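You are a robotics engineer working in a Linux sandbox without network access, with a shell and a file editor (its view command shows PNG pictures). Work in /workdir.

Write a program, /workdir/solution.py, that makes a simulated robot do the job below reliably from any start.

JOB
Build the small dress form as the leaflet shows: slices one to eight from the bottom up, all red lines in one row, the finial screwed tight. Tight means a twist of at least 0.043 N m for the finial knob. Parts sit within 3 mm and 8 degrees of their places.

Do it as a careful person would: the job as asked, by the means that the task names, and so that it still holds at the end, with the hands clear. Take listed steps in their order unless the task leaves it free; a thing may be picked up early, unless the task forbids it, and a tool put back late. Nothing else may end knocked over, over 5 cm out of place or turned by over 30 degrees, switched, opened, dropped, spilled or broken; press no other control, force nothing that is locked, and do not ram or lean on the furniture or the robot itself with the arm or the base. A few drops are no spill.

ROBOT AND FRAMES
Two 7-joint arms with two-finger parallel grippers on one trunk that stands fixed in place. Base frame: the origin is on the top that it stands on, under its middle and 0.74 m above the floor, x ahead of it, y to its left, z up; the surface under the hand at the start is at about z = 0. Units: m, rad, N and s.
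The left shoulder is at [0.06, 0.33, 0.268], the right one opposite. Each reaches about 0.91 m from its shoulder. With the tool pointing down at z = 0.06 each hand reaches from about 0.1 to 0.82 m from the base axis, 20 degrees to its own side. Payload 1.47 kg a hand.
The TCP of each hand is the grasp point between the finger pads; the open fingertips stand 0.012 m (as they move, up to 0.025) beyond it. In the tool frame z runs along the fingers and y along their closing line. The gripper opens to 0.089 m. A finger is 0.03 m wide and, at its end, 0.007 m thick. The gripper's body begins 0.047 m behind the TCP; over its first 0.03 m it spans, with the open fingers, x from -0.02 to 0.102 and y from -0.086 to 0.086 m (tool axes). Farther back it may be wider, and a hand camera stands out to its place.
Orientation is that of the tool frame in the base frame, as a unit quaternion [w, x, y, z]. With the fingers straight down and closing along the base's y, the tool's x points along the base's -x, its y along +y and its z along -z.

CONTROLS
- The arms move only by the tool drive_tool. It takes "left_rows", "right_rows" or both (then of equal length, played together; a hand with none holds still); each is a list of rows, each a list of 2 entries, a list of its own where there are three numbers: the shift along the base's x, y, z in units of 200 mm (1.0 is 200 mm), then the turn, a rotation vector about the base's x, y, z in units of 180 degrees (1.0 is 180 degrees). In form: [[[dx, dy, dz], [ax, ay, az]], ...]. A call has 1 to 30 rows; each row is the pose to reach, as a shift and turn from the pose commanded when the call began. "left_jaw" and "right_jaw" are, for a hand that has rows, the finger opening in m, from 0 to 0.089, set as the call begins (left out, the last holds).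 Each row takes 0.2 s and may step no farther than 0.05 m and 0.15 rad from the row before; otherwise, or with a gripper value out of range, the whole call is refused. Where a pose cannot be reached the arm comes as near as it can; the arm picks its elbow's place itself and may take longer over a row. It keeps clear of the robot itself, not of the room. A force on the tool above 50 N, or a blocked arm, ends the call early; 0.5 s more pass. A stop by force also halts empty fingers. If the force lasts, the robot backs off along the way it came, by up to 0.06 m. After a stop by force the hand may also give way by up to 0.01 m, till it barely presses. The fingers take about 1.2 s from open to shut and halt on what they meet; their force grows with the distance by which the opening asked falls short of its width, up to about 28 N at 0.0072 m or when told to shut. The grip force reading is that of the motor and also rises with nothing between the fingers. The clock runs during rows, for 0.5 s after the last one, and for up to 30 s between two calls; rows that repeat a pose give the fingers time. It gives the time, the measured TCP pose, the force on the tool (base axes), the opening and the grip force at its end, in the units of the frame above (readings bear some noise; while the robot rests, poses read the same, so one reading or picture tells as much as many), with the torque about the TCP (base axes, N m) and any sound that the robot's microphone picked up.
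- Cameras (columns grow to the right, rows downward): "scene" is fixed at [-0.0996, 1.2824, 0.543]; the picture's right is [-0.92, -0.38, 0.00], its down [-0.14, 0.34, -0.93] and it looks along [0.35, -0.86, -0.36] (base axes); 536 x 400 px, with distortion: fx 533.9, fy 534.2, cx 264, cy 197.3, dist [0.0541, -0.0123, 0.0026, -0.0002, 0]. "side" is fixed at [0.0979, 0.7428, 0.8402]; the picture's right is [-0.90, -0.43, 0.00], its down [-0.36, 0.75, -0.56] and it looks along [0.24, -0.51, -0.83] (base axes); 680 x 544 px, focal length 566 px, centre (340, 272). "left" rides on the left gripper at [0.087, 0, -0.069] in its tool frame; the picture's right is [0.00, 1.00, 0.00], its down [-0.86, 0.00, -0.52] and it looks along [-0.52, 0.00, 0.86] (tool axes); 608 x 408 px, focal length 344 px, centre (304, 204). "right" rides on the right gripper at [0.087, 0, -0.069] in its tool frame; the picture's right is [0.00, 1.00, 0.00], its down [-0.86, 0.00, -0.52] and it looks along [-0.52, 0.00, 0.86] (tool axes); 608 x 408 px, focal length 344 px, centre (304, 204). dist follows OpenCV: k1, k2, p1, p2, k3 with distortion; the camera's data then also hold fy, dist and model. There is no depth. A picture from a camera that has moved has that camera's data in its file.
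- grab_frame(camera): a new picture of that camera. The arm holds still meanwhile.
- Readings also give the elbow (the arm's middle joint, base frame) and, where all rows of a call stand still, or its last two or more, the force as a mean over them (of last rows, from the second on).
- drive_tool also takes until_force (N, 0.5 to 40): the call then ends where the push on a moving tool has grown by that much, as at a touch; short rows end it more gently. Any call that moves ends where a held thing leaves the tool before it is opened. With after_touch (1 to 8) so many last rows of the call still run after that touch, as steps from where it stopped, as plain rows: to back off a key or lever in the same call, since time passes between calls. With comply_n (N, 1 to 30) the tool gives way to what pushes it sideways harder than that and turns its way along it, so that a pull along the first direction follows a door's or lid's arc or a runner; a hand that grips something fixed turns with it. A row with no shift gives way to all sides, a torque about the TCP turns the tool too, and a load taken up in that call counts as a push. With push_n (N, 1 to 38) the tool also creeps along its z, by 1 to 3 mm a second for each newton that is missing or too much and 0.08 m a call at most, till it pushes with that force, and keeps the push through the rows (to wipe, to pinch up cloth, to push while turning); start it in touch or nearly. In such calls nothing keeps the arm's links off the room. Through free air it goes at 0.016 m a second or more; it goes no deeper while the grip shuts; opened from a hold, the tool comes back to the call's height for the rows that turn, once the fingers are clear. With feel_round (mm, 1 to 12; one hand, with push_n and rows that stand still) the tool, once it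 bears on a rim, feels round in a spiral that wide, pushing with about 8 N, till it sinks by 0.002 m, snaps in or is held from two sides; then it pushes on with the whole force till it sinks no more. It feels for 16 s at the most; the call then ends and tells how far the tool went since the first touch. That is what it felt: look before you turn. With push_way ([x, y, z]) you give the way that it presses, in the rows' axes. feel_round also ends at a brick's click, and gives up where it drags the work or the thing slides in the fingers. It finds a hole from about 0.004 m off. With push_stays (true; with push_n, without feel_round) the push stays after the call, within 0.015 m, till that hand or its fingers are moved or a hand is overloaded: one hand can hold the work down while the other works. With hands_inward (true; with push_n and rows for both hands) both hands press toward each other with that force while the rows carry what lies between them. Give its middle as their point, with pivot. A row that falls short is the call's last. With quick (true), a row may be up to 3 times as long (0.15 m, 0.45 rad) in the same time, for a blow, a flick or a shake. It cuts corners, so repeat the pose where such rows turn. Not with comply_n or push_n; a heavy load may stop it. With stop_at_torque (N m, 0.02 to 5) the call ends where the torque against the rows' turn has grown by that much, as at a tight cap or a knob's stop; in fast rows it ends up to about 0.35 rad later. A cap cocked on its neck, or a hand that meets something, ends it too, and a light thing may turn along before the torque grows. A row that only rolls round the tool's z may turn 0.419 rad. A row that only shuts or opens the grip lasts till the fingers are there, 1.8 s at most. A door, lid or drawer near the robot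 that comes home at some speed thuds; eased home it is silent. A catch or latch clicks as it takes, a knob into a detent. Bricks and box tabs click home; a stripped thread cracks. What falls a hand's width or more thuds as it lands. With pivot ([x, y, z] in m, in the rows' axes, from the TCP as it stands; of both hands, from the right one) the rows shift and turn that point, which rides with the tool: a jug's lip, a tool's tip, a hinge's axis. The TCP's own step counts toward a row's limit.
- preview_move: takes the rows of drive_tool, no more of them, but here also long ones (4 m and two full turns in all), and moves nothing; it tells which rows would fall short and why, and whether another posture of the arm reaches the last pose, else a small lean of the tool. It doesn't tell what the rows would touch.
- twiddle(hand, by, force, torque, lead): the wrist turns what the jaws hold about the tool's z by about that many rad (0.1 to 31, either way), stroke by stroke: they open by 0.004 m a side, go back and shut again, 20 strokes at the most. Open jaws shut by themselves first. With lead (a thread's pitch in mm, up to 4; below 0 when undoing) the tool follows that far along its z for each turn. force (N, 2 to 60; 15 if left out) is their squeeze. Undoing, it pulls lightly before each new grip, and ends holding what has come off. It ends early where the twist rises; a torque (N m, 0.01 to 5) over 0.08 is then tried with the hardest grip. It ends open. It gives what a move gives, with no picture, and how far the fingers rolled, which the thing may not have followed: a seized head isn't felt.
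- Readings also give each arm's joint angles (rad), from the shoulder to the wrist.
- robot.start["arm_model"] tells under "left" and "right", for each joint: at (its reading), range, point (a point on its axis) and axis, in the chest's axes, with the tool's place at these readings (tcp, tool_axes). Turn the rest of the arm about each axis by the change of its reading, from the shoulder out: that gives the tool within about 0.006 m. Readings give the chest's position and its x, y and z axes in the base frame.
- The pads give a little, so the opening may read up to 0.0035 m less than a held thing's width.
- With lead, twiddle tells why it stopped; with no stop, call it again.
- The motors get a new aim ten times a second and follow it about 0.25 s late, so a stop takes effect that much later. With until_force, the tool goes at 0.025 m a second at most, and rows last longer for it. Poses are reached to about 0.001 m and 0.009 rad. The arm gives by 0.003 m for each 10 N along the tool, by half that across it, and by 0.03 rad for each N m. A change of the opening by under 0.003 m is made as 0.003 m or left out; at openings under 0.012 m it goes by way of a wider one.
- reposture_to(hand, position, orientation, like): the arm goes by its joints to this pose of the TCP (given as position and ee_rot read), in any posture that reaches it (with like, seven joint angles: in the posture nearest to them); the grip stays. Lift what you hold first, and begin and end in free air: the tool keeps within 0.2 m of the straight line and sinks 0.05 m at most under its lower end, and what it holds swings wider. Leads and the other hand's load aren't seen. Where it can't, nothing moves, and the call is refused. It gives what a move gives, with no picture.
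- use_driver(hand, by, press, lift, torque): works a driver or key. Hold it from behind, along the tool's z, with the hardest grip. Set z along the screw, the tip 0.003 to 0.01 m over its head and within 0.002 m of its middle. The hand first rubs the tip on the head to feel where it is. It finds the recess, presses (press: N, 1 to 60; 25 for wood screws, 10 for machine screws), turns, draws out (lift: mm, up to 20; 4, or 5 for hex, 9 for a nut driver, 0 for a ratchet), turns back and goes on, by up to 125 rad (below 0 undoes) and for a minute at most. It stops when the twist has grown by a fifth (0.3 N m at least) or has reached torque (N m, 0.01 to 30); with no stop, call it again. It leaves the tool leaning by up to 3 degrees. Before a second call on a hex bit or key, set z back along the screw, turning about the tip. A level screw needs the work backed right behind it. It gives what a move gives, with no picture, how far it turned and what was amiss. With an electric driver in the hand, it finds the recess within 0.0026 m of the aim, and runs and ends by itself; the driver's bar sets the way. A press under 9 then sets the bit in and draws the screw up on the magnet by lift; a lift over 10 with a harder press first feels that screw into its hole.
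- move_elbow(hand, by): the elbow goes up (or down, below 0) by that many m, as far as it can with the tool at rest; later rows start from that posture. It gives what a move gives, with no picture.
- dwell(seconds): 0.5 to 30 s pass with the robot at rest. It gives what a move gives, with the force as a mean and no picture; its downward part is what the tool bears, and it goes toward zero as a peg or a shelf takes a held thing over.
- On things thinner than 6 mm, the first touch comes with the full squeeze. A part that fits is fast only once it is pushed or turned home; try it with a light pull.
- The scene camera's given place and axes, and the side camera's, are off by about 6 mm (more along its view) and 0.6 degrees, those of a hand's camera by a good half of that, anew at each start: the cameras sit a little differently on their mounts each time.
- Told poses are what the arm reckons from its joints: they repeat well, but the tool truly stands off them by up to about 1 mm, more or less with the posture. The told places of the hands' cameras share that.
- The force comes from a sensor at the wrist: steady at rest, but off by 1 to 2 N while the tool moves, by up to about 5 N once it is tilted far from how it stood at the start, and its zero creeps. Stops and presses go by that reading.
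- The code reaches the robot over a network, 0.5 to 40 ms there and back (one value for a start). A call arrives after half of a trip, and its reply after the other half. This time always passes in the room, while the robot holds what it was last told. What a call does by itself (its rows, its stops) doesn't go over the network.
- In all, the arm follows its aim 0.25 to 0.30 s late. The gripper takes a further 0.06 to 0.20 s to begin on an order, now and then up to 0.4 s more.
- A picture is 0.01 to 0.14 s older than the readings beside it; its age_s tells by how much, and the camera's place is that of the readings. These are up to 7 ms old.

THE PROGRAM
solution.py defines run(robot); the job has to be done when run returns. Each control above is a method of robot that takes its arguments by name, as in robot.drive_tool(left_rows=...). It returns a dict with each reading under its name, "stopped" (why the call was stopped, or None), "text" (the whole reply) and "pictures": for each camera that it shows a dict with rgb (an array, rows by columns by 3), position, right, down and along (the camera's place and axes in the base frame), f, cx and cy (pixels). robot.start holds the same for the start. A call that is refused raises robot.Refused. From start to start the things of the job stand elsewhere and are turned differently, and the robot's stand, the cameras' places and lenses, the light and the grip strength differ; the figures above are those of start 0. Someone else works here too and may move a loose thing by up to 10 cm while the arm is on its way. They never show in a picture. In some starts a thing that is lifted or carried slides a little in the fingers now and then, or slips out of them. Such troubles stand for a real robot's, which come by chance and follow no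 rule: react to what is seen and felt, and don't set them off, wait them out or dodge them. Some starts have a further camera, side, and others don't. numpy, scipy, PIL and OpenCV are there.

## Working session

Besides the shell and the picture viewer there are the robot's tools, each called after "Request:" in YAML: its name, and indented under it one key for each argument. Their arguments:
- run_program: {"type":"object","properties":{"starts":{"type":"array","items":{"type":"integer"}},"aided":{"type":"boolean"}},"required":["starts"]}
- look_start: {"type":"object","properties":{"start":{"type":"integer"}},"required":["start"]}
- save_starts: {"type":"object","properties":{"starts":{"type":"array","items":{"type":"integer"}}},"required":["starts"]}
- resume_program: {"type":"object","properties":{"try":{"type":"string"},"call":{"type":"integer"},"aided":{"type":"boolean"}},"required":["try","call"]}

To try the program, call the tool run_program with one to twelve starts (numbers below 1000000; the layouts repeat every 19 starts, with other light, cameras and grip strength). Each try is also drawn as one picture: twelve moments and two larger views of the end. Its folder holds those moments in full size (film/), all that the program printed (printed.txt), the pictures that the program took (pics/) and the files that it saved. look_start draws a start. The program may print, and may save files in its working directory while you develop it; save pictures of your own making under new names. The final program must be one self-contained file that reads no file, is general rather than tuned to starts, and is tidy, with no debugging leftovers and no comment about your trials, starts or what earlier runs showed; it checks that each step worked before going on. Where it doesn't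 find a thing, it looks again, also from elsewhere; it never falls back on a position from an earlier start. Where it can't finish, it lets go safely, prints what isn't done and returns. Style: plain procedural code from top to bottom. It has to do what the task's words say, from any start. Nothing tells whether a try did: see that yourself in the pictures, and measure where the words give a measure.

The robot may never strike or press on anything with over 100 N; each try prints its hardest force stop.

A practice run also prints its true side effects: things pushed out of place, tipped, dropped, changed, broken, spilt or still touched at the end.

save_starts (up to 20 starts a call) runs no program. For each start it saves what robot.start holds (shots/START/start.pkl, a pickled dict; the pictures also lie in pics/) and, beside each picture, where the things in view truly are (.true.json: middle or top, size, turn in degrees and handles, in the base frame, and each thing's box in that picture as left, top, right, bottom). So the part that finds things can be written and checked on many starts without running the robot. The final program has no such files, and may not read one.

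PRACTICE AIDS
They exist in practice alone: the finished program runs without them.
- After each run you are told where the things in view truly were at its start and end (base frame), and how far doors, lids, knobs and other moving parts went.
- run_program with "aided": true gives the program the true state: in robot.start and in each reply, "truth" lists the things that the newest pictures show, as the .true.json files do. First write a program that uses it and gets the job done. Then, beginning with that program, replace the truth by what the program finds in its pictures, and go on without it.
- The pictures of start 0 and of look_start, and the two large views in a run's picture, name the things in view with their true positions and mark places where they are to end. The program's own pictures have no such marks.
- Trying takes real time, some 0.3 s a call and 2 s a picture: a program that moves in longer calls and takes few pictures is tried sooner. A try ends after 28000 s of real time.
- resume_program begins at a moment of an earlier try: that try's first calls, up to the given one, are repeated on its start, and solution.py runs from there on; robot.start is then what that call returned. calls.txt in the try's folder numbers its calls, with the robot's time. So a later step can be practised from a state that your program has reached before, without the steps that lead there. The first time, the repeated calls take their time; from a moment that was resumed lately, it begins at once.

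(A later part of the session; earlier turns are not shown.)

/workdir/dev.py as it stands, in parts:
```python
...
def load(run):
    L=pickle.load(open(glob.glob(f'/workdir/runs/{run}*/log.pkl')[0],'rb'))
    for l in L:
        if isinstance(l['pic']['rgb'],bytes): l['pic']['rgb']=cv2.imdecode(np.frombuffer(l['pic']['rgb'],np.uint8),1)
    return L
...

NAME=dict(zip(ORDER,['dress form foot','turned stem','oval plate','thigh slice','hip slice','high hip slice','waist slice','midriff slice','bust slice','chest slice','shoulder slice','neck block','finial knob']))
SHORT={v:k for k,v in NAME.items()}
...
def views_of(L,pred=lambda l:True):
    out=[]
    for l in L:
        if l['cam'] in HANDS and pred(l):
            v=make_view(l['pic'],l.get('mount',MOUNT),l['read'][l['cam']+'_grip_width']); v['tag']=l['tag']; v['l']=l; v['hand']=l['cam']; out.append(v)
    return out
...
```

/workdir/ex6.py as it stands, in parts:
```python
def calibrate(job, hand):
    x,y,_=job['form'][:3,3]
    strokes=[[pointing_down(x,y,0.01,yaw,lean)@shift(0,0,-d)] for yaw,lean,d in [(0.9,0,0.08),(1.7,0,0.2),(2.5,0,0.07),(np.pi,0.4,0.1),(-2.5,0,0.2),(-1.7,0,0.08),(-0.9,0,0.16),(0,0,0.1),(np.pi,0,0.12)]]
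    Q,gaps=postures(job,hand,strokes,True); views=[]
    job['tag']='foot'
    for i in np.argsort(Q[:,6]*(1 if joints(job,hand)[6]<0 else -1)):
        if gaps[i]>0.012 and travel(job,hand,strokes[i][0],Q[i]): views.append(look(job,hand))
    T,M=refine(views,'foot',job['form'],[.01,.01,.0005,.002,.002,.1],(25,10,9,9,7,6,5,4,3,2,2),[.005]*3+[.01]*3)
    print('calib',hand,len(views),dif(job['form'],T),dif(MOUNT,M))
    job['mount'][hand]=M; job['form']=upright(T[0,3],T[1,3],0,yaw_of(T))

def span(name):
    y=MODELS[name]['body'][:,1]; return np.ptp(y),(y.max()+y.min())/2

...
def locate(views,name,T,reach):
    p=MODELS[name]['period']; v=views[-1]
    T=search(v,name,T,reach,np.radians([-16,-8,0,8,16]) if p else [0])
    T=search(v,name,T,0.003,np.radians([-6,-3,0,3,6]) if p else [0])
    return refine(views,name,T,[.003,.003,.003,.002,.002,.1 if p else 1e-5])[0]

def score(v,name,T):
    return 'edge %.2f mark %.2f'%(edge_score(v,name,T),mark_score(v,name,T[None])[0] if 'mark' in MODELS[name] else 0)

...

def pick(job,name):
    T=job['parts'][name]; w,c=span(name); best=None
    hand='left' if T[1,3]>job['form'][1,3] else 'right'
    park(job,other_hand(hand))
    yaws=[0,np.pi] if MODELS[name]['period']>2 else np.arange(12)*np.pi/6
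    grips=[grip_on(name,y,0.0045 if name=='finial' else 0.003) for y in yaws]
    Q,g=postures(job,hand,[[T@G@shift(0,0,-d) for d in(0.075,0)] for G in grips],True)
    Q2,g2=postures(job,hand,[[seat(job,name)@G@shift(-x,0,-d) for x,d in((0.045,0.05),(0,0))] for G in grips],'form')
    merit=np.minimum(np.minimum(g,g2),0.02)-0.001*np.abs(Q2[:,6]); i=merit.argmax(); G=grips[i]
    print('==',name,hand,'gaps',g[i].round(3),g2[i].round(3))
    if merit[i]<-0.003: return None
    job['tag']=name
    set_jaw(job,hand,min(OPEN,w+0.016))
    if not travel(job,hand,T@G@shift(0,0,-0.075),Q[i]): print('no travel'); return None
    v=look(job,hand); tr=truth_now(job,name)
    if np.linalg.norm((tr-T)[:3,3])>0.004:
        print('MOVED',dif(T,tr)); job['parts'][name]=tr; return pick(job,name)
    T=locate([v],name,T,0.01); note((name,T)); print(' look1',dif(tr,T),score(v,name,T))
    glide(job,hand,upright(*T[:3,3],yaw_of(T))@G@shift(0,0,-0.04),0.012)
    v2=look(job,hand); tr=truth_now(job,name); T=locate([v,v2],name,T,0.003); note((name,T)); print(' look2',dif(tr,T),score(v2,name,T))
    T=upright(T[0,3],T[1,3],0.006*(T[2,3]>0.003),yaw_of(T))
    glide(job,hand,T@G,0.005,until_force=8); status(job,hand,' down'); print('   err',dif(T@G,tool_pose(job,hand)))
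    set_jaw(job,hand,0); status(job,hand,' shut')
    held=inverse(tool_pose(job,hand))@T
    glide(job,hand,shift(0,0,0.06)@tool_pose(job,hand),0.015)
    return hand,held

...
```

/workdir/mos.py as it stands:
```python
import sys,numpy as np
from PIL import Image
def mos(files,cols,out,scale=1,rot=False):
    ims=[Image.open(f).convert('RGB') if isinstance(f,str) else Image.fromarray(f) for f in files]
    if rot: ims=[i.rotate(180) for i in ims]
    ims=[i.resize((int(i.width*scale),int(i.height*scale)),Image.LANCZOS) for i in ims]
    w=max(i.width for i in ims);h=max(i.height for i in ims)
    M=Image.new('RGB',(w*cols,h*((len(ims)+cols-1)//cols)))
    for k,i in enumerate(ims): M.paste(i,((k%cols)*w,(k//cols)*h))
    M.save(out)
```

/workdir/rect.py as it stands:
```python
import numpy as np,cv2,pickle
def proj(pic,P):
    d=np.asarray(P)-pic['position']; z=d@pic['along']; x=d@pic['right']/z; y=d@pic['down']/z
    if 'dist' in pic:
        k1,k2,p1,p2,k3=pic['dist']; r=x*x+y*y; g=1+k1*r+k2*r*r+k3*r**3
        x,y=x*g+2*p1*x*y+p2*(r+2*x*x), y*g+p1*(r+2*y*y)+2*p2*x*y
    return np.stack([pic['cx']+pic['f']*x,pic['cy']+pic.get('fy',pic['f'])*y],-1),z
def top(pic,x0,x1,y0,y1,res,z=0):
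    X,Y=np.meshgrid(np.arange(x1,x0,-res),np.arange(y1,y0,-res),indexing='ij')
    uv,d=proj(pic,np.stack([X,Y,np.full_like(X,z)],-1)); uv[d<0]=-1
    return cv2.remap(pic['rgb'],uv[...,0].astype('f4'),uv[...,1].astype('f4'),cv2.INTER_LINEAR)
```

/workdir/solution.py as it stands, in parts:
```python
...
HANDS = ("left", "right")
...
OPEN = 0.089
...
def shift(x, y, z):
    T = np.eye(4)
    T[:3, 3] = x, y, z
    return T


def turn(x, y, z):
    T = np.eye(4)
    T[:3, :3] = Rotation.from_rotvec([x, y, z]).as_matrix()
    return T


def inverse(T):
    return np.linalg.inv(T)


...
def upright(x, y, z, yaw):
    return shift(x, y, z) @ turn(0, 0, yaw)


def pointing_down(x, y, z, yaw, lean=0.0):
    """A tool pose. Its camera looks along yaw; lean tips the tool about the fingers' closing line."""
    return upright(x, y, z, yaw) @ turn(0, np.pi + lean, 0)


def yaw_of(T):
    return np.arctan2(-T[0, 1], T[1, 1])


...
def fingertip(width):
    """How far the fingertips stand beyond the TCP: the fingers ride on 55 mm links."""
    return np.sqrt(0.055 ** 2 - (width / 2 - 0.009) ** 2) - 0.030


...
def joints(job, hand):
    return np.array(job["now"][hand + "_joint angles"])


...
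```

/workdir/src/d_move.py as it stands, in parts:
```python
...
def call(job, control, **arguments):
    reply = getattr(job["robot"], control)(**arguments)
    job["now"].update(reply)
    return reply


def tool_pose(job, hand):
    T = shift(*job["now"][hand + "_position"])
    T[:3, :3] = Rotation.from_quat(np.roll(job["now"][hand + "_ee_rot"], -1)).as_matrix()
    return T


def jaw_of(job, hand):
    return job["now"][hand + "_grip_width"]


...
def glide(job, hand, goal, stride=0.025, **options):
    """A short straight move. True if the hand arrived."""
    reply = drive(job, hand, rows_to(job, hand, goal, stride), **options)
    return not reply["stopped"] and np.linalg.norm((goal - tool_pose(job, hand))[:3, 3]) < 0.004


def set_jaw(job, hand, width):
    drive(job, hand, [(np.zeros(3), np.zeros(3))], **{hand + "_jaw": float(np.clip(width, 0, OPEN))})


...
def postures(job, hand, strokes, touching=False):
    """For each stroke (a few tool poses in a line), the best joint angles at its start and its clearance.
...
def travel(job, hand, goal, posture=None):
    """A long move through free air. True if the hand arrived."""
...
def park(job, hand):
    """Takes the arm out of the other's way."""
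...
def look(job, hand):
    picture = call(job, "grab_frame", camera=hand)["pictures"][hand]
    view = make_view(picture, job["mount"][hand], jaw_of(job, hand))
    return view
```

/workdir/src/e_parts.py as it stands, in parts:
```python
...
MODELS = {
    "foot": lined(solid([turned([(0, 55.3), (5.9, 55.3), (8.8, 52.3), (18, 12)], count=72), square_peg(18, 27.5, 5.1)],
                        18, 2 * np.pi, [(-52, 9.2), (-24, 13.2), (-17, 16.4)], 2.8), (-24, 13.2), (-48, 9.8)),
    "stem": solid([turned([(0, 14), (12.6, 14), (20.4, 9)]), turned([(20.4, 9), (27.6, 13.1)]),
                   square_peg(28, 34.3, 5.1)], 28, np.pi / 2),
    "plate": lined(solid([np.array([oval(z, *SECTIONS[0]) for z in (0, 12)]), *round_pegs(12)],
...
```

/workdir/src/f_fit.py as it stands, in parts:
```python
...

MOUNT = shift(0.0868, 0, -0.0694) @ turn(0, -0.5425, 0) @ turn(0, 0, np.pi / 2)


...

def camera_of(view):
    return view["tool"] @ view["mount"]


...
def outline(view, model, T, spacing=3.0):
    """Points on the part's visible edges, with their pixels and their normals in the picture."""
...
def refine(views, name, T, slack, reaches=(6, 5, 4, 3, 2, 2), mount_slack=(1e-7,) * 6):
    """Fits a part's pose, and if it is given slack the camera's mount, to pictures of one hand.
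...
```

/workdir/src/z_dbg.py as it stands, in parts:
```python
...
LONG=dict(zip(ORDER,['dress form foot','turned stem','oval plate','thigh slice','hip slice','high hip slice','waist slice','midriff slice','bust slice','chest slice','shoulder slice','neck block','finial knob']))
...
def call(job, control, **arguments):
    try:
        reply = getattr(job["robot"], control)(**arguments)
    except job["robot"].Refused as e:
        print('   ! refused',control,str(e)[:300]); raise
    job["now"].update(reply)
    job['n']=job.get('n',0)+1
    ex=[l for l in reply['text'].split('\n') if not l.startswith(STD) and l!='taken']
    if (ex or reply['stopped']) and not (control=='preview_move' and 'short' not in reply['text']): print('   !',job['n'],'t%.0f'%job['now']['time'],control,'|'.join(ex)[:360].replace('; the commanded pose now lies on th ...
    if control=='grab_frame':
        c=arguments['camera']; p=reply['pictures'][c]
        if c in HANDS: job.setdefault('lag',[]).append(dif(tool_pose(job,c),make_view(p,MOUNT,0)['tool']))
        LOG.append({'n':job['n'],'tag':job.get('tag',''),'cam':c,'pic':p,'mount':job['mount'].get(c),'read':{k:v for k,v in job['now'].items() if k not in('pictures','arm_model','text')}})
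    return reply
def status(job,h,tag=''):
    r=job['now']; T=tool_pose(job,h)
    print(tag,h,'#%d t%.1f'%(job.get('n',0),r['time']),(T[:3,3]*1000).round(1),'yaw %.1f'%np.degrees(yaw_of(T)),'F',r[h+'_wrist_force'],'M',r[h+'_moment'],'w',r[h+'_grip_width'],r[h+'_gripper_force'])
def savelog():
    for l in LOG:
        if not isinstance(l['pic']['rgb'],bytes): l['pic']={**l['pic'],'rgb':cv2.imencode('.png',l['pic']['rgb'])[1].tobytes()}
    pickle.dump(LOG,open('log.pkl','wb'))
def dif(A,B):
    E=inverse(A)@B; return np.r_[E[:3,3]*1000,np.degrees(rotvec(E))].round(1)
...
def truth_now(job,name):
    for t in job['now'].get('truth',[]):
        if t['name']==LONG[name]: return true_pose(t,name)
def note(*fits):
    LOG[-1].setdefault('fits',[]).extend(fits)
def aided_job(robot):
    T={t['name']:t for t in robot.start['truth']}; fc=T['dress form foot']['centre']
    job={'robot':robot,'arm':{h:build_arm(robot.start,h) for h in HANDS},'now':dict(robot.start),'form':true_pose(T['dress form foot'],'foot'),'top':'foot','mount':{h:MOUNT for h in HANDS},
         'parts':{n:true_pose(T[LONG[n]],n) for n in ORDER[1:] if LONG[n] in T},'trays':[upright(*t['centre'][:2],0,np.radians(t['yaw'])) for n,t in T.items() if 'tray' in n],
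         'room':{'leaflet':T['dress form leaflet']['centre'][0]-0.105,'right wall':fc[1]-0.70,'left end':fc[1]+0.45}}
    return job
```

Request:
run_program:
  starts: [8,12]
  aided: true

```text
start 8: the program ran to its end; ended at 91 s after 58 calls; force stops 0; side effects: none; picture: runs/009_start8/film.png
truly, at the start (base frame, m): dress form foot middle [0.364, -0.036, 0.015], turned -110.0 degrees; turned stem middle [0.16, -0.137, 0.018], turned -117.0 degrees; oval plate middle [0.271, 0.122, 0.016], turned -88.0 degrees; thigh slice middle [0.359, -0.203, 0.019], turned -86.0 degrees; hip slice middle [0.439, 0.253, 0.019], turned -95.0 degrees; high hip slice middle [0.444, -0.327, 0.019], turned -81.0 degrees; waist slice middle [0.356, 0.126, 0.019], turned -91.0 degrees; midriff slice middle [0.354, -0.327, 0.019], turned -84.0 degrees; bust slice middle [0.26, 0.247, 0.019], turned -97.0 degrees; chest slice middle [0.457, -0.182, 0.019], turned 95.0 degrees; shoulder slice middle [0.35, 0.25, 0.019], turned -80.0 degrees; neck block middle [0.466, 0.156, 0.018], turned 28.0 degrees; finial knob middle [0.462, -0.41, 0.011], turned 10.0 degrees; stem tray middle [0.357, -0.265, 0.005], turned -90.0 degrees; slice tray middle [0.354, 0.188, 0.005], turned -88.0 degrees; dress form leaflet middle [0.63, -0.044, 0.133], turned -89.0 degrees
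truly, at the end (base frame, m): dress form foot middle [0.364, -0.036, 0.015], turned -110.0 degrees; turned stem middle [0.102, -0.202, 0.018], turned -116.0 degrees; oval plate middle [0.271, 0.122, 0.016], turned -88.0 degrees; thigh slice middle [0.359, -0.203, 0.019], turned -86.0 degrees; hip slice middle [0.439, 0.253, 0.019], turned -95.0 degrees; high hip slice middle [0.444, -0.327, 0.019], turned -81.0 degrees; waist slice middle [0.356, 0.126, 0.019], turned -91.0 degrees; midriff slice middle [0.354, -0.327, 0.019], turned -84.0 degrees; bust slice middle [0.26, 0.247, 0.019], turned -97.0 degrees; chest slice middle [0.457, -0.182, 0.019], turned 95.0 degrees; shoulder slice middle [0.35, 0.25, 0.019], turned -80.0 degrees; neck block middle [0.466, 0.156, 0.018], turned 28.0 degrees; finial knob middle [0.462, -0.41, 0.011], turned 10.0 degrees; yellow t-shirt middle [0.341, 0.507, 0.032], its own corners (two of the hem, then the upper outer ends) [[0.337, 0.586, 0.001], [0.345, 0.514, 0.001], [0.243, 0.458, 0.001], [0.418, 0.562, 0.001]], the middle of its top edge [0.318, 0.423, 0.005], 20% lying open; stem tray middle [0.357, -0.265, 0.005], turned -90.0 degrees; slice tray middle [0.354, 0.188, 0.005], turned -88.0 degrees
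calib left 8 [-0.4 -1.1  0.2 -0.1 -0.  -0.4] [-0.4 -0.6 -3.4  0.  -0.2 -0.1]
calib right 9 [-0.   0.3  0.3 -0.  -0.   0.1] [ 2.2  1.3 -0.8  0.   0.2  0.2]
== stem right gaps 0.018 0.076
 look1 [-0.2 -0.2 -0.3  0.  -0.  -6.1] edge 0.60 mark 0.00
 look2 [-60.9  18.7  -1.2   0.   -0.   -2.3] edge 0.13 mark 0.00
 down right #45 t56.6 [ 161.5 -135.2   28.2] yaw -147.5 F [0.0, 0.8, 0.3] M [-0.12, 0.0, 0.0] w 0.0435 0.0
   err [-0.4  0.3 -0.4  0.  -0.1  0.2]
 shut right #46 t58.1 [ 161.6 -135.2   28.1] yaw -147.5 F [-0.1, 0.9, 0.3] M [-0.13, -0.02, 0.0] w 0.0 22.7
 held [-0.2  0.4 -0.1 -0.  -0.   0.1] edge 0.00 mark 0.00 truth [-224.   143.9   68.6   -0.1   -0.1    5.7]
 top  [-0.3  0.5  1.  -0.  -0.  -0. ] edge 0.77 mark 0.98 truth [-0.7 -0.3  1.  -0.  -0.  -0.4]
   ! 52 t66 drive_tool stopped in row 10 (right hand): the force on the tool changed by as much as was asked
 lowered 8.1 right #52 t66.3 [363.7 -35.4  54.3] yaw -140.7 F [-0.2, 0.1, 0.5] M [-0.05, 0.0, 0.0] w 0.0 22.0
   err [ 0.4 -0.3 -8.1  0.  -0.   0. ]
   ! 53 t84 drive_tool the right tool went since the first touch: [0.0039, -0.0026, 0.0]
 felt 7.9 right #53 t83.5 [367.8 -38.1  54.1] yaw -140.7 F [-1.7, 1.6, 8.6] M [0.02, 0.08, -0.01] w 0.0 22.7
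 rest right #54 t84.5 [367.8 -38.1  54.1] yaw -140.7 F [-1.6, 1.8, 8.5] M [-0.01, 0.08, 0.0] w 0.0 23.0
 placed [  0.2   4.2  -0.1   0.   -0.  -15.5] edge 0.16 mark 0.00 truth [ 247.2 -187.1  -18.     0.     0.    -5.6]
[[ 0.2  0.2  0.6  0.  -0.  -0. ]
 [-0.5 -0.2  0.2  0.  -0.1 -0.1]
 [-0.  -0.   0.1  0.1 -0.  -0. ]
 [-0.   0.  -0.5  0.   0.  -0.1]
 [ 0.2 -0.2 -0.6  0.  -0.1 -0.1]
 [-0.2  0.1 -0.6 -0.  -0.1 -0.1]
 [-0.2  0.1 -0.4  0.   0.  -0. ]]

start 12: the program ran to its end; ended at 341 s after 230 calls; force stops 0; side effects: none; picture: runs/009_start12/film.png
truly, at the start (base frame, m): dress form foot middle [0.351, 0.104, 0.015], turned -163.0 degrees; turned stem middle [0.138, -0.04, 0.018], turned -145.0 degrees; oval plate middle [0.272, 0.273, 0.016], turned -90.0 degrees; thigh slice middle [0.282, -0.101, 0.019], turned -74.0 degrees; hip slice middle [0.445, 0.397, 0.019], turned -97.0 degrees; high hip slice middle [0.444, -0.177, 0.019], turned -81.0 degrees; waist slice middle [0.361, 0.248, 0.019], turned -25.0 degrees; midriff slice middle [0.354, -0.209, 0.019], turned -152.0 degrees; bust slice middle [0.266, 0.398, 0.019], turned -99.0 degrees; chest slice middle [0.438, -0.053, 0.019], turned -88.0 degrees; shoulder slice middle [0.356, 0.397, 0.019], turned -82.0 degrees; neck block middle [0.442, 0.307, 0.018], turned -44.0 degrees; finial knob middle [0.436, -0.264, 0.011], turned 54.0 degrees; dress form leaflet middle [0.616, 0.084, 0.133], turned -87.0 degrees; slice tray middle [0.357, 0.335, 0.005], turned -90.0 degrees; stem tray middle [0.357, -0.115, 0.005], turned -90.0 degrees
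truly, at the end (base frame, m): dress form foot middle [0.351, 0.104, 0.015], turned -163.0 degrees; turned stem middle [0.351, 0.104, 0.036], turned -163.0 degrees; oval plate middle [0.352, 0.103, 0.056], turned -163.0 degrees; thigh slice middle [0.353, 0.102, 0.071], turned -162.0 degrees; hip slice middle [0.353, 0.102, 0.089], turned -162.0 degrees; high hip slice middle [0.353, 0.102, 0.107], turned -162.0 degrees; waist slice middle [0.353, 0.104, 0.125], turned -162.0 degrees; midriff slice middle [0.353, 0.107, 0.142], turned -162.0 degrees; bust slice middle [0.353, 0.108, 0.16], turned -163.0 degrees; chest slice middle [0.353, 0.108, 0.178], turned -163.0 degrees; shoulder slice middle [0.355, 0.397, 0.019], turned -81.0 degrees; neck block middle [0.442, 0.307, 0.018], turned -44.0 degrees; finial knob middle [0.436, -0.264, 0.011], turned 54.0 degrees; yellow t-shirt middle [0.341, 0.657, 0.032], its own corners (two of the hem, then the upper outer ends) [[0.337, 0.736, 0.001], [0.345, 0.664, 0.001], [0.243, 0.608, 0.001], [0.418, 0.712, 0.001]], the middle of its top edge [0.318, 0.573, 0.005], 20% lying open; slice tray middle [0.357, 0.335, 0.005], turned -90.0 degrees; stem tray middle [0.357, -0.114, 0.005], turned -90.0 degrees
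] edge 0.60 mark 0.93 truth [-0.9  1.  -0.5  0.  -0.   0.1]
 lowered -0.5 right #205 t289.1 [354.1 106.5 193.1] yaw -162.4 F [-0.5, -0.2, 4.5] M [0.04, 0.05, -0.01] w 0.0512 24.9
   err [ 1.1 -0.3  0.5  0.4  0.2  0.1]
 rest right #206 t290.1 [354.2 106.4 193.1] yaw -162.4 F [-0.5, -0.1, 4.3] M [0.04, 0.03, -0.01] w 0.0512 24.5
 placed [-2.6 -0.  -1.2 -0.   0.   0.1] edge 0.59 mark 0.94 truth [-2.3 -0.5 -1.   0.   0.   0.3]
== slice 8 left gaps 0.042 0.141
 look1 [-0.4  0.7  0.5 -0.   0.   0.1] edge 0.71 mark 0.96
 look2 [-0.4  0.7  0.5 -0.   0.   0.1] edge 0.73 mark 0.93
 down left #216 t303.4 [356.8 397.3  32.2] yaw -81.6 F [-0.6, -0.3, 0.6] M [0.04, -0.1, 0.0] w 0.0619 0.0
   err [-0.2  0.1 -0.1  0.1  0.1 -0.3]
 shut left #217 t305.2 [357.6 398.5  33.7] yaw -81.5 F [-1.5, -0.9, 4.2] M [0.08, 0.04, 0.01] w 0.0428 25.9
   ! 218 t306 drive_tool stopped in row 3 (left hand): the held thing left the tool; the commanded pose is now the measured one
 held [ 0.2 -0.1  0.1  0.  -0.7 -0.9] edge 0.08 mark 0.23 truth [295.1 -94.  226.3  -0.5  -0.5 -82.1]
 top  [-3.4  0.1 -0.2 -0.   0.  -0.3] edge 0.66 mark 0.95 truth [-1.1  0.6  0.8 -0.   0.  -0.5]
   ! 224 t317 drive_tool stopped in row 15 (left hand): the force on the tool changed by as much as was asked
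 lowered 4.7 left #224 t316.9 [355.9 103.9 216.3] yaw -161.1 F [-0.8, -0.6, 2.0] M [0.1, -0.06, 0.0] w 0.0 21.1
   err [ 0.4  0.6 -4.7 -0.1  0.1 -0.1]
   ! 225 t334 drive_tool the left tool went since the first touch: [0.0014, -0.0027, -0.0001]
 felt 4.2 left #225 t334.1 [357.6 101.3 215.8] yaw -161.1 F [-0.9, -0.2, 9.3] M [0.09, 0.11, 0.01] w 0.0 20.2
 rest left #226 t335.1 [357.5 101.3 215.8] yaw -161.1 F [-1.3, -0.5, 9.4] M [0.13, 0.06, 0.01] w 0.0 20.8
 placed [-3.9  2.6  3.5 -0.   0.   1.9] edge 0.36 mark -0.11 truth [ -93.5 -278.  -178.     0.     0.    81.3]
[[ 0.7 -0.3  1.  -0.  -0.  -0.1]
 [ 0.8  0.3  0.8  0.1 -0.1  0. ]
 [ 0.7  0.1  1.1  0.1 -0.1  0.1]
 [ 0.   0.3 -0.6  0.1 -0.  -0. ]
 [-0.3 -0.1 -0.3  0.1 -0.1 -0. ]
 [-0.2 -0.1 -0.4 -0.1 -0.  -0.1]
 [-0.1  0.2 -0.8 -0.  -0.1 -0. ]
 [-0.1  0.1 -0.6  0.  -0.1  0.1]
 [ 0.9  0.1  1.1  0.1 -0.   0. ]
 [-0.2  0.  -0.4 -0.   0.   0. ]
 [ 0.6  0.2  1.  -0.  -0.1 -0.1]
 [ 0.9  0.4  1.  -0.   0.1 -0.1]
 [-0.4  0.4 -0.6  0.  -0.  -0. ]
 [ 1.   0.1  1.1  0.1 -0.1  0. ]
 [-0.4  0.1 -0.4  0.1  0.1 -0. ]
 [-0.   0.2 -0.5  0.  -0.1 -0. ]
 [ 0.8  0.   1.4  0.1 -0.  -0. ]
 [-0.2 -0.1 -0.5  0.  -0.1 -0.1]
 [ 0.8  0.3  0.9 -0.1 -0.   0. ]
 [ 0.8  0.   1.1  0.   0.  -0. ]]
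```

```bash
cd /workdir; cut -c1-170 runs/009_start12/printed.txt | grep -v "force on the tool changed" | grep -v "^ *\[" | grep -v -E "look1|rest| down "
```

```text
calib left 9 [-0.2  0.1  0.1 -0.1  0.   0.6] [ 2.8  5.6  1.5 -0.4  0.1 -0.1]
calib right 9 [ 0.   0.1  0.2 -0.1 -0.   0.2] [-0.2  2.2 -2.8 -0.1  0.1  0. ]
== stem right gaps 0.013 0.076
 look2 [ 0.2 -0.4 -0.1 -0.   0.   0.4] edge 0.60 mark 0.00
   err [ 0.7  0.1  0.1  0.1 -0.3  0.1]
 shut right #48 t59.8 [137.9 -40.4  27.8] yaw 125.3 F [-0.2, 0.0, 0.1] M [0.01, -0.03, 0.0] w 0.0276 27.2
 held [ 0.2  0.1  0.   0.1 -0.  -0.3] edge 0.51 mark 0.00 truth [ 0.  -0.6  0.5 -0.  -0.1  0.6]
 top  [ 0.1  0.1  0.8 -0.   0.  -0. ] edge 0.79 mark 0.99 truth [-0.   0.3  0.8 -0.   0.   0.7]
 lowered 0.0 right #54 t69.7 [351.4 103.4  45.8] yaw 108.0 F [-0.3, -0.1, 1.1] M [-0.01, -0.02, 0.0] w 0.0276 27.7
   err [-0.3 -0.1 -0.  -0.1  0.1  0. ]
 placed [-0.1  0.6  1.  -0.  -0.  -0.6] edge 0.63 mark 0.00 truth [ 0.2 -0.3 -0.   0.   0.   0.3]
== plate left gaps 0.021 0.101
 look2 [-0.6  0.2  0.4  0.   0.1 -0.1] edge 0.65 mark 0.97
   err [-0.1  0.8  0.1  0.2 -0.   0.1]
 shut left #66 t87.2 [272.8 273.6  31.1] yaw -90.1 F [-0.2, 0.1, 0.6] M [0.0, -0.05, 0.01] w 0.052 26.9
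 held [ 1.1  0.6  1.4  0.   0.1 -0.2] edge 0.69 mark 0.89 truth [-0.4 -0.2  1.1  0.2 -0.3 -0.4]
 top  [-0.4 -0.   0.5  0.   0.  -0.5] edge 0.60 mark 0.00 truth [-0.5  0.3  0.5  0.   0.  -0.7]
 lowered 8.4 left #72 t95.8 [353.3 102.7  78.1] yaw -162.2 F [-1.1, -0.1, 1.2] M [0.04, -0.04, 0.0] w 0.052 26.9
   err [ 0.1  0.7 -8.4 -0.1 -0.4  0.1]
   ! 73 t99 drive_tool the left tool went since the first touch: [-0.0007, 0.0009, -0.0066]|stopped in row 3 (left hand): it sank and bears again, or is held from two sid
 felt 1.3 left #73 t98.8 [352.8 103.6  71. ] yaw -162.1 F [-0.7, -0.2, 1.5] M [0.03, -0.08, 0.0] w 0.052 26.7
 placed [-0.8  0.2  0.4 -0.   0.  -0. ] edge 0.70 mark 0.97 truth [-0.5  0.  -0.   0.   0.   0.3]
== slice 1 right gaps 0.061 0.113
 look2 [ 0.4 -0.2  0.2  0.   0.1 -0.1] edge 0.70 mark 0.91
   err [-0.   0.4 -0.3 -0.2  0.1 -0.1]
 shut right #85 t113.8 [ 282.2 -101.4   31. ] yaw -74.1 F [0.1, 0.0, 0.0] M [-0.01, 0.02, 0.0] w 0.0556 27.7
 held [-0.3  0.5  0.1  0.3  0.2  0.1] edge 0.64 mark 0.47 truth [-0.5  0.9  0.3  0.3  0.1 -0. ]
 top  [-1.2  0.3  1.   0.   0.   0.3] edge 0.72 mark 0.97 truth [-0.7  0.3  1.   0.   0.   0. ]
 lowered -0.2 right #91 t124.7 [352.8 102.5  82.7] yaw -161.9 F [0.0, -0.1, 0.5] M [0.0, 0.0, -0.01] w 0.0556 27.6
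   err [ 0.1 -0.4  0.2 -0.2 -0.  -0.1]
 placed [-0.8 -0.3 -0.4 -0.   0.   0. ] edge 0.64 mark 0.84 truth [-0.5 -0.8 -0.   0.   0.   0.3]
== slice 2 left gaps 0.03 0.122
 look2 [ 0.1  0.1 -0.  -0.   0.1 -0.3] edge 0.70 mark 0.90
   err [ 0.6  0.6 -0.2 -0.  -0.5 -0.1]
 shut left #103 t139.6 [445.7 397.4  31.1] yaw -97.4 F [-0.3, -0.4, 0.5] M [0.07, -0.05, 0.01] w 0.0552 27.9
 held [0.7 0.6 1.2 0.  0.2 0.3] edge 0.64 mark 0.46 truth [-0.3 -0.3  0.3 -0.1 -0.   0. ]
 top  [-1.5 -0.3  0.6  0.   0.   0.4] edge 0.67 mark 0.93 truth [-1.   0.5  0.6  0.   0.   0.1]
 lowered 7.9 left #110 t151.1 [354.5 102.3 107.8] yaw -161.9 F [-0.6, -0.3, 0.7] M [0.07, -0.05, 0.0] w 0.0552 27.1
   err [-0.3  1.  -7.9  0.  -0.  -0.3]
   ! 111 t154 drive_tool the left tool went since the first touch: [0.0005, 0.0001, -0.0067]|stopped in row 3 (left hand): it sank and bears again, or is held from two si
 felt 1.2 left #111 t153.7 [355.7 102.  101.1] yaw -161.9 F [-1.6, -0.1, 1.1] M [-0.02, 0.01, 0.01] w 0.0552 27.8
 placed [-1.   0.2 -0.6  0.   0.1  0.4] edge 0.60 mark 0.91 truth [-1.1  0.5 -0.   0.   0.   0.3]
== slice 3 right gaps 0.032 0.138
 look2 [-0.2  0.5  0.4 -0.  -0.   0.1] edge 0.70 mark 0.88
   err [ 0.3  0.2 -0.6 -0.1  0.4  0.2]
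 shut right #123 t168.8 [ 444.2 -176.5   32.4] yaw -81.1 F [-0.4, -0.2, 2.2] M [0.03, -0.05, -0.01] w 0.0496 26.1
 held [-0.3  0.7 -1.6 -4.3  0.2  0.1] edge 0.61 mark 0.71 truth [-0.5 -0.3  2.9 -4.4  0.4  0. ]
 top  [-1.   0.4  0.1  0.   0.   0.7] edge 0.68 mark 0.96 truth [ 0.1 -0.1  0.1  0.   0.   0.5]
 lowered -0.2 right #130 t180.5 [353.  105.6 121.7] yaw -162.1 F [-0.2, -1.3, 5.3] M [-0.15, -0.04, -0.01] w 0.048 23.0
   err [ 1.1  0.1  0.2 -0.1  0.2  0.2]
 placed [-1.8  0.4  0.1  0.   0.   1.1] edge 0.56 mark 0.96 truth [-1.4 -0.  -0.   0.   0.   0.3]
== slice 4 left gaps 0.013 0.129
 look2 [-0.   0.4  0.3 -0.   0.  -0.7] edge 0.65 mark 0.95
   err [ 0.3 -0.2 -0.3  0.   0.   0.3]
 shut left #142 t195.7 [361.4 248.4  33.1] yaw 154.0 F [-0.2, -0.1, 0.6] M [0.02, -0.03, 0.01] w 0.042 27.2
 held [-0.6  0.4  1.6 -0.2 -0.4 -0. ] edge 0.68 mark 0.64 truth [ 0.7 -0.3  0.8 -0.3 -0.6 -0.5]
 top  [-1.3  0.1 -0.3  0.1  0.   0.6] edge 0.62 mark 0.96 truth [ 0.2  0.2 -0.3  0.1  0.   0.3]
 lowered 1.4 left #149 t207.6 [352.  104.2 138.9] yaw 17.9 F [-0.5, 0.0, 1.7] M [0.08, -0.04, 0.0] w 0.042 26.9
   err [-0.6 -0.6 -1.4  0.3  0.2  0.1]
 placed [-0.6  0.4 -0.4 -0.   0.   0.3] edge 0.45 mark 0.97 truth [-0.8  0.6 -0.   0.   0.   0.3]
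== slice 5 right gaps 0.062 0.132
 look2 [ 0.2  0.5  0.4  0.   0.  -0.1] edge 0.66 mark 0.83
   err [-0.   0.2  0.1  0.4  0.1  0.1]
 shut right #161 t223.2 [ 354.7 -209.3   33.9] yaw -152.3 F [0.3, -1.0, 4.5] M [-0.05, -0.04, -0.02] w 0.0464 26.8
 held [-0.  -0.6  1.1 -4.3  0.2 -0. ] edge 0.44 mark 0.34 truth [ 0.3  0.4  3.5 -4.1  0.4 -0.1]
 top  [-1.3  0.9  0.3  0.  -0.   0.4] edge 0.59 mark 0.93 truth [-0.5  0.4  0.3  0.  -0.   0.2]
 lowered 1.4 right #168 t236.3 [352.4 108.2 158. ] yaw -162.4 F [-0.3, -0.2, 0.9] M [-0.06, -0.05, -0.01] w 0.046 25.5
   err [ 0.4 -0.3 -1.4  0.3 -0.1  0.4]
 placed [-1.1 -0.4 -0.4  0.  -0.   0.5] edge 0.52 mark 0.93 truth [-1.1 -1.  -0.   0.   0.   0.3]
== slice 6 left gaps 0.018 0.135
 look2 [-0.9  0.4  1.1  0.   0.1  0.2] edge 0.70 mark 0.90
   err [ 0.2  0.3 -1.4  0.2 -0.  -0.3]
 shut left #180 t251.6 [267.2 398.9  32.1] yaw -98.6 F [-0.4, -0.4, 0.5] M [0.04, -0.08, 0.01] w 0.0544 27.3
 held [ 2.   1.1  1.3  0.3  0.1 -0.6] edge 0.60 mark 0.79 truth [ 0.3  0.4  0.1  0.2  0.3 -0.7]
 top  [-1.5 -0.7 -0.6 -0.   0.   0.5] edge 0.62 mark 0.94 truth [-0.4  0.3 -0.6 -0.   0.   0.2]
 lowered 1.1 left #186 t262.9 [353.7 110.6 174. ] yaw -161.0 F [-0.4, -0.4, 1.6] M [0.11, -0.04, 0.01] w 0.0544 28.3
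   err [ 0.8  0.1 -1.1 -0.1  0.2 -0. ]
 placed [-2.2 -0.6 -0.8 -0.  -0.   0.7] edge 0.57 mark 0.94 truth [-1.7 -1.2 -0.   0.   0.   0.3]
== slice 7 right gaps 0.032 0.133
 look2 [-0.2  0.9  0.1 -0.1  0.  -0.3] edge 0.70 mark 0.92
   err [-0.3  0.2  0.2 -0.   0.  -0. ]
 shut right #198 t277.8 [439.9 -52.4  33.3] yaw -88.4 F [0.1, -0.7, 4.5] M [-0.04, 0.15, 0.01] w 0.052 26.8
 held [-0.4 -0.2 -0.2  3.7 -0.2  0.3] edge 0.62 mark 0.59 truth [ 0.8  1.9  3.1  3.6 -0.   0.2]
 top  [-2.6 -0.2 -0.5  0.  -0.   0.4] edge 0.60 mark 0.93 truth [-0.9  1.  -0.5  0.  -0.   0.1]
 lowered -0.5 right #205 t289.1 [354.1 106.5 193.1] yaw -162.4 F [-0.5, -0.2, 4.5] M [0.04, 0.05, -0.01] w 0.0512 24.9
   err [ 1.1 -0.3  0.5  0.4  0.2  0.1]
 placed [-2.6 -0.  -1.2 -0.   0.   0.1] edge 0.59 mark 0.94 truth [-2.3 -0.5 -1.   0.   0.   0.3]
== slice 8 left gaps 0.042 0.141
 look2 [-0.4  0.7  0.5 -0.   0.   0.1] edge 0.73 mark 0.93
   err [-0.2  0.1 -0.1  0.1  0.1 -0.3]
 shut left #217 t305.2 [357.6 398.5  33.7] yaw -81.5 F [-1.5, -0.9, 4.2] M [0.08, 0.04, 0.01] w 0.0428 25.9
   ! 218 t306 drive_tool stopped in row 3 (left hand): the held thing left the tool; the commanded pose is now the measured one
 held [ 0.2 -0.1  0.1  0.  -0.7 -0.9] edge 0.08 mark 0.23 truth [295.1 -94.  226.3  -0.5  -0.5 -82.1]
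 top  [-3.4  0.1 -0.2 -0.   0.  -0.3] edge 0.66 mark 0.95 truth [-1.1  0.6  0.8 -0.   0.  -0.5]
 lowered 4.7 left #224 t316.9 [355.9 103.9 216.3] yaw -161.1 F [-0.8, -0.6, 2.0] M [0.1, -0.06, 0.0] w 0.0 21.1
   err [ 0.4  0.6 -4.7 -0.1  0.1 -0.1]
   ! 225 t334 drive_tool the left tool went since the first touch: [0.0014, -0.0027, -0.0001]
 felt 4.2 left #225 t334.1 [357.6 101.3 215.8] yaw -161.1 F [-0.9, -0.2, 9.3] M [0.09, 0.11, 0.01] w 0.0 20.2
 placed [-3.9  2.6  3.5 -0.   0.   1.9] edge 0.36 mark -0.11 truth [ -93.5 -278.  -178.     0.     0.    81.3]
```

```bash
cd /workdir; cat > show.py <<'EOF'
from dev import *
run=sys.argv[1]; L=load(run); V=views_of(L)
sel=[int(a) for a in sys.argv[2:]]
if len(sel)==2 and sel[0]<sel[1]: V=[v for v in V if sel[0]<=v['l']['n']<=sel[1]]
elif sel: V=[v for v in V if v['l']['n'] in sel]
ims=[]
for v in V:
    im=cv2.resize(v['rgb'].astype(np.uint8),None,fx=1,fy=1)
    for j,(n,T) in enumerate(v['l'].get('fits',[])):
        line=outline(v,MODELS[n],T,5)
        for p in line['places']: cv2.circle(im,tuple((p*16).astype(int)),12,[(0,255,0),(255,0,255),(0,0,255)][j%3],-1,cv2.LINE_AA,4)
    im=im[::-1,::-1].copy(); cv2.putText(im,f"{v['l']['n']} {v['hand']} {v['tag']}",(5,18),0,0.6,(0,0,255),2); ims.append(im)
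mos(ims,3,'v/a.png')
EOF
python show.py 009_start12 195 223
```

```text
(no output)
```

View /workdir/v/a.png

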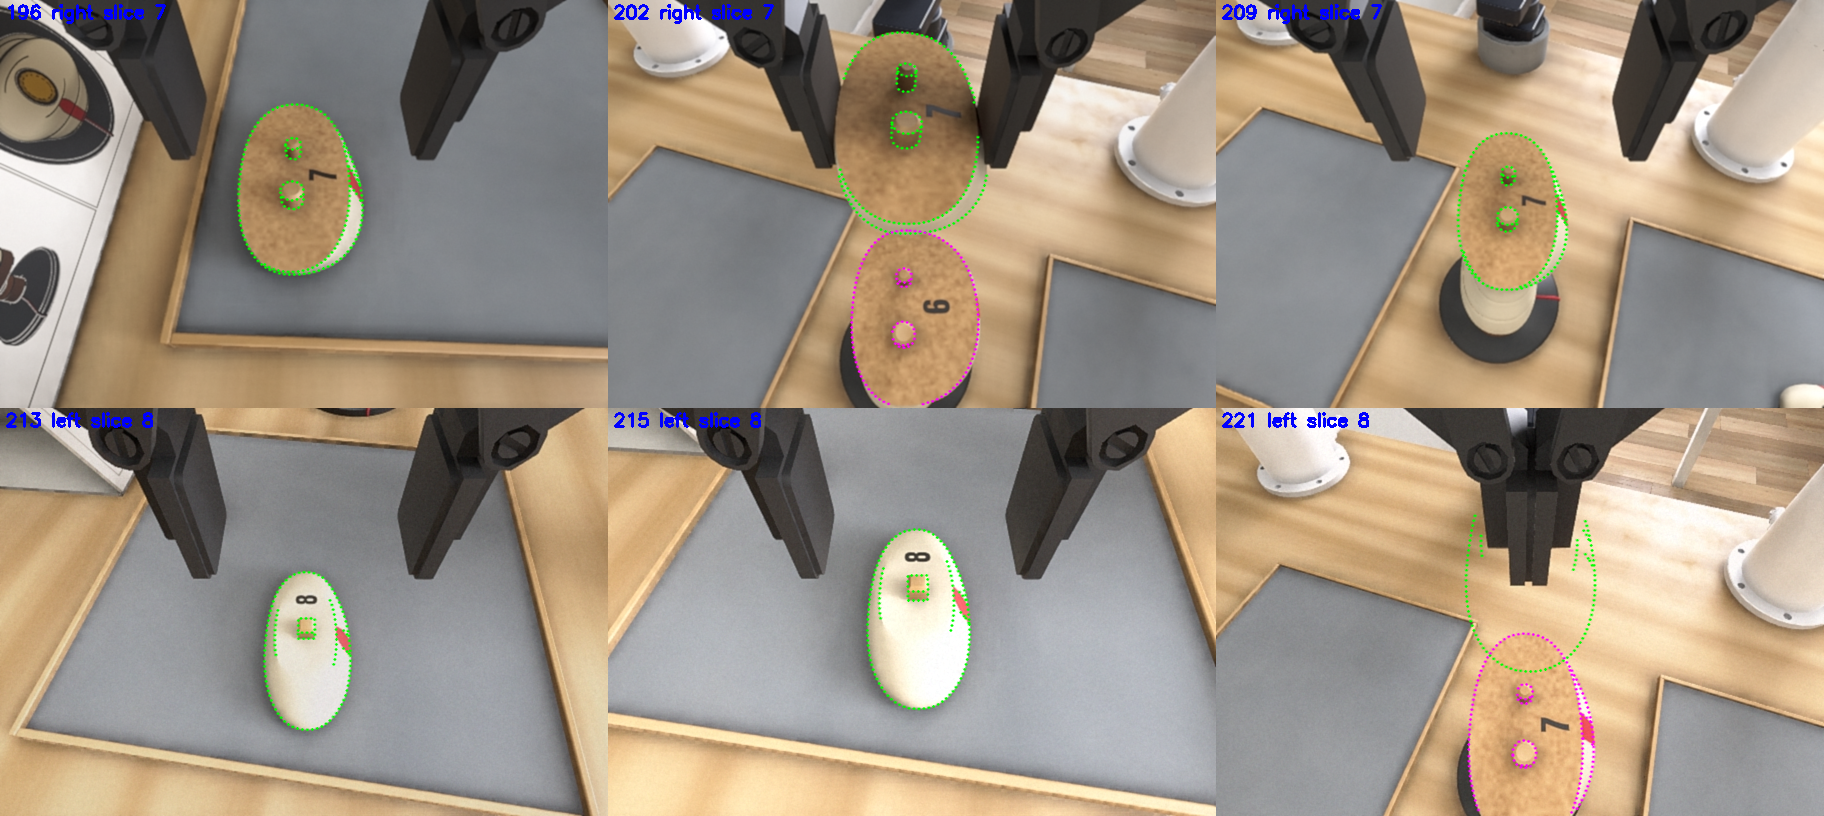

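```bash
cd /workdir; python - <<'EOF'
s=open('src/f_fit.py').read()
a=s.index('MOUNT = '); b=s.index('def camera_of')
s=s[:a]+'''def told_camera(picture):
    T = shift(*picture["position"])
    T[:3, :3] = Rotation.from_matrix(np.column_stack([picture[k] for k in ("right", "down", "along")])).as_matrix()
    return T


def make_view(picture, tool, mount, jaw):
    return {"rgb": picture["rgb"].astype(np.float32), "f": picture["f"], "centre": (picture["cx"], picture["cy"]),
            "tool": tool, "mount": mount, "jaw": jaw, "covers": []}


'''+s[b:]
open('src/f_fit.py','w').write(s)
s=open('src/d_move.py').read()
s=s.replace('''    view = make_view(picture, job["mount"][hand], jaw_of(job, hand))
    return view
''','''    tool = told_camera(picture) @ inverse(job["told mount"][hand])
    return make_view(picture, tool, job["mount"][hand], jaw_of(job, hand))
''')
open('src/d_move.py','w').write(s)
s=open('src/z_dbg.py').read()
s=s.replace("make_view(p,MOUNT,0)['tool']","told_camera(p)@inverse(job['told mount'][c])")
s=s.replace("'mount':job['mount'].get(c),","'mount':job['mount'].get(c),'told':job['told mount'].get(c),")
s=s.replace("'mount':{h:MOUNT for h in HANDS},","")
s=s.replace("""'left end':fc[1]+0.45}}
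""","""'left end':fc[1]+0.45}}
    job['told mount']={h:inverse(tool_pose(job,h))@told_camera(robot.start['pictures'][h]) for h in HANDS}; job['mount']=dict(job['told mount'])
""")
open('src/z_dbg.py','w').write(s)
s=open('dev.py').read()
s=s.replace("v=make_view(l['pic'],l.get('mount',MOUNT),","v=make_view(l['pic'],told_camera(l['pic'])@inverse(l.get('told',MOUNT)),l.get('mount',MOUNT),")
s=s.replace("NAME=dict","MOUNT = shift(0.0868, 0, -0.0694) @ turn(0, -0.5425, 0) @ turn(0, 0, np.pi / 2)\nNAME=dict")
open('dev.py','w').write(s)
s=open('ex6.py').read()
s=s.replace("dif(MOUNT,M)","dif(job['mount'][hand],M)")
open('ex6.py','w').write(s)
t=s[:s.index('def pick(')]+'''
def trial(job,hand,name,label,x,y,tip,w,yaw,ask):
    T=job['parts'][name]; job['tag']=name+label
    grips=[pointing_down(x,y,tip+fingertip(w),yaw+a) for a in (0,np.pi)]
    Q,g=postures(job,hand,[[T@G@shift(0,0,-d) for d in(0.05,0)] for G in grips],True); i=(np.minimum(g,0.01)-0.001*np.abs(Q[:,6]-joints(job,hand)[6])).argmax(); G=grips[i]
    set_jaw(job,hand,min(OPEN,w+0.014))
    for k in range(2):
        travel(job,hand,T@G@shift(0,0,-0.05),Q[i])
        v=look(job,hand); tr=truth_now(job,name)
        if np.linalg.norm((tr-T)[:3,3])<0.006: break
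        print('MOVED'); job['parts'][name]=tr; return trial(job,hand,name,label,x,y,tip,w,yaw,ask)
    T=locate([v],name,tr,0.005); T=upright(T[0,3],T[1,3],0.006*(T[2,3]>0.003),yaw_of(T)); job['parts'][name]=T
    glide(job,hand,shift(0,0,0.012)@T@G,0.015); glide(job,hand,T@G,0.004,until_force=6); t0=tool_pose(job,hand); print('==',name,label,'err',dif(T@G,t0))
    set_jaw(job,hand,ask); status(job,hand,' shut'); held=inverse(t0)@T
    glide(job,hand,shift(0,0,0.02)@t0,0.01); status(job,hand,' up')
    for k in range(2):
        v=look(job,hand); T0=v['tool']@held
        H,_=refine([v],name,T0,[.004,.004,.004,.08,.08,.1],(14,8,7,6,5,4,3,2,2)); note((name,H)); tr=truth_now(job,name)
        print('  held',dif(T0,H),score(v,name,H),'truth',dif(T0,tr),[t['tilt'] for t in job['now']['truth'] if t['name']==LONG[name]],jaw_of(job,hand),job['now'][hand+'_gripper_force'])
        if k==0: call(job,'dwell',seconds=6)
    glide(job,hand,t0,0.004,until_force=5); set_jaw(job,hand,min(OPEN,w+0.014)); glide(job,hand,shift(0,0,0.05)@t0)

def run(robot):
    job=aided_job(robot)
    try:
        park(job,'left'); park(job,'right')
        calibrate(job,'left'); h='left'; n='slice 8'
        trial(job,h,n,'peg',0,0,0.019,0.008,0,0)
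        trial(job,h,n,'low full',0,-0.0006,0.001,0.046,0,0)
        trial(job,h,n,'low soft',0,-0.0006,0.001,0.046,0,0.0425)
        park(job,h); h='right'; calibrate(job,h)
        for n in ('slice 3','slice 5','slice 7'):
            w,c=span(n)
            trial(job,h,n,'two pegs',-0.00065,0,0.019,0.0318,np.pi/2,0)
            trial(job,h,n,'soft',0,c,0.001,w,0,w-0.004)
            if n=='slice 3': trial(job,h,n,'thick peg',-0.012,0,0.019,0.0091,0,0)
            if n!='slice 3': trial(job,h,n,'high',0,c,0.011,w,0,0)
    finally: savelog(); print(np.array(job["lag"])[::6])
'''
open('ex8.py','w').write(t)
EOF
cat src/[a-f]_*.py src/z_dbg.py ex8.py > solution.py
```

```text
(no output)
```

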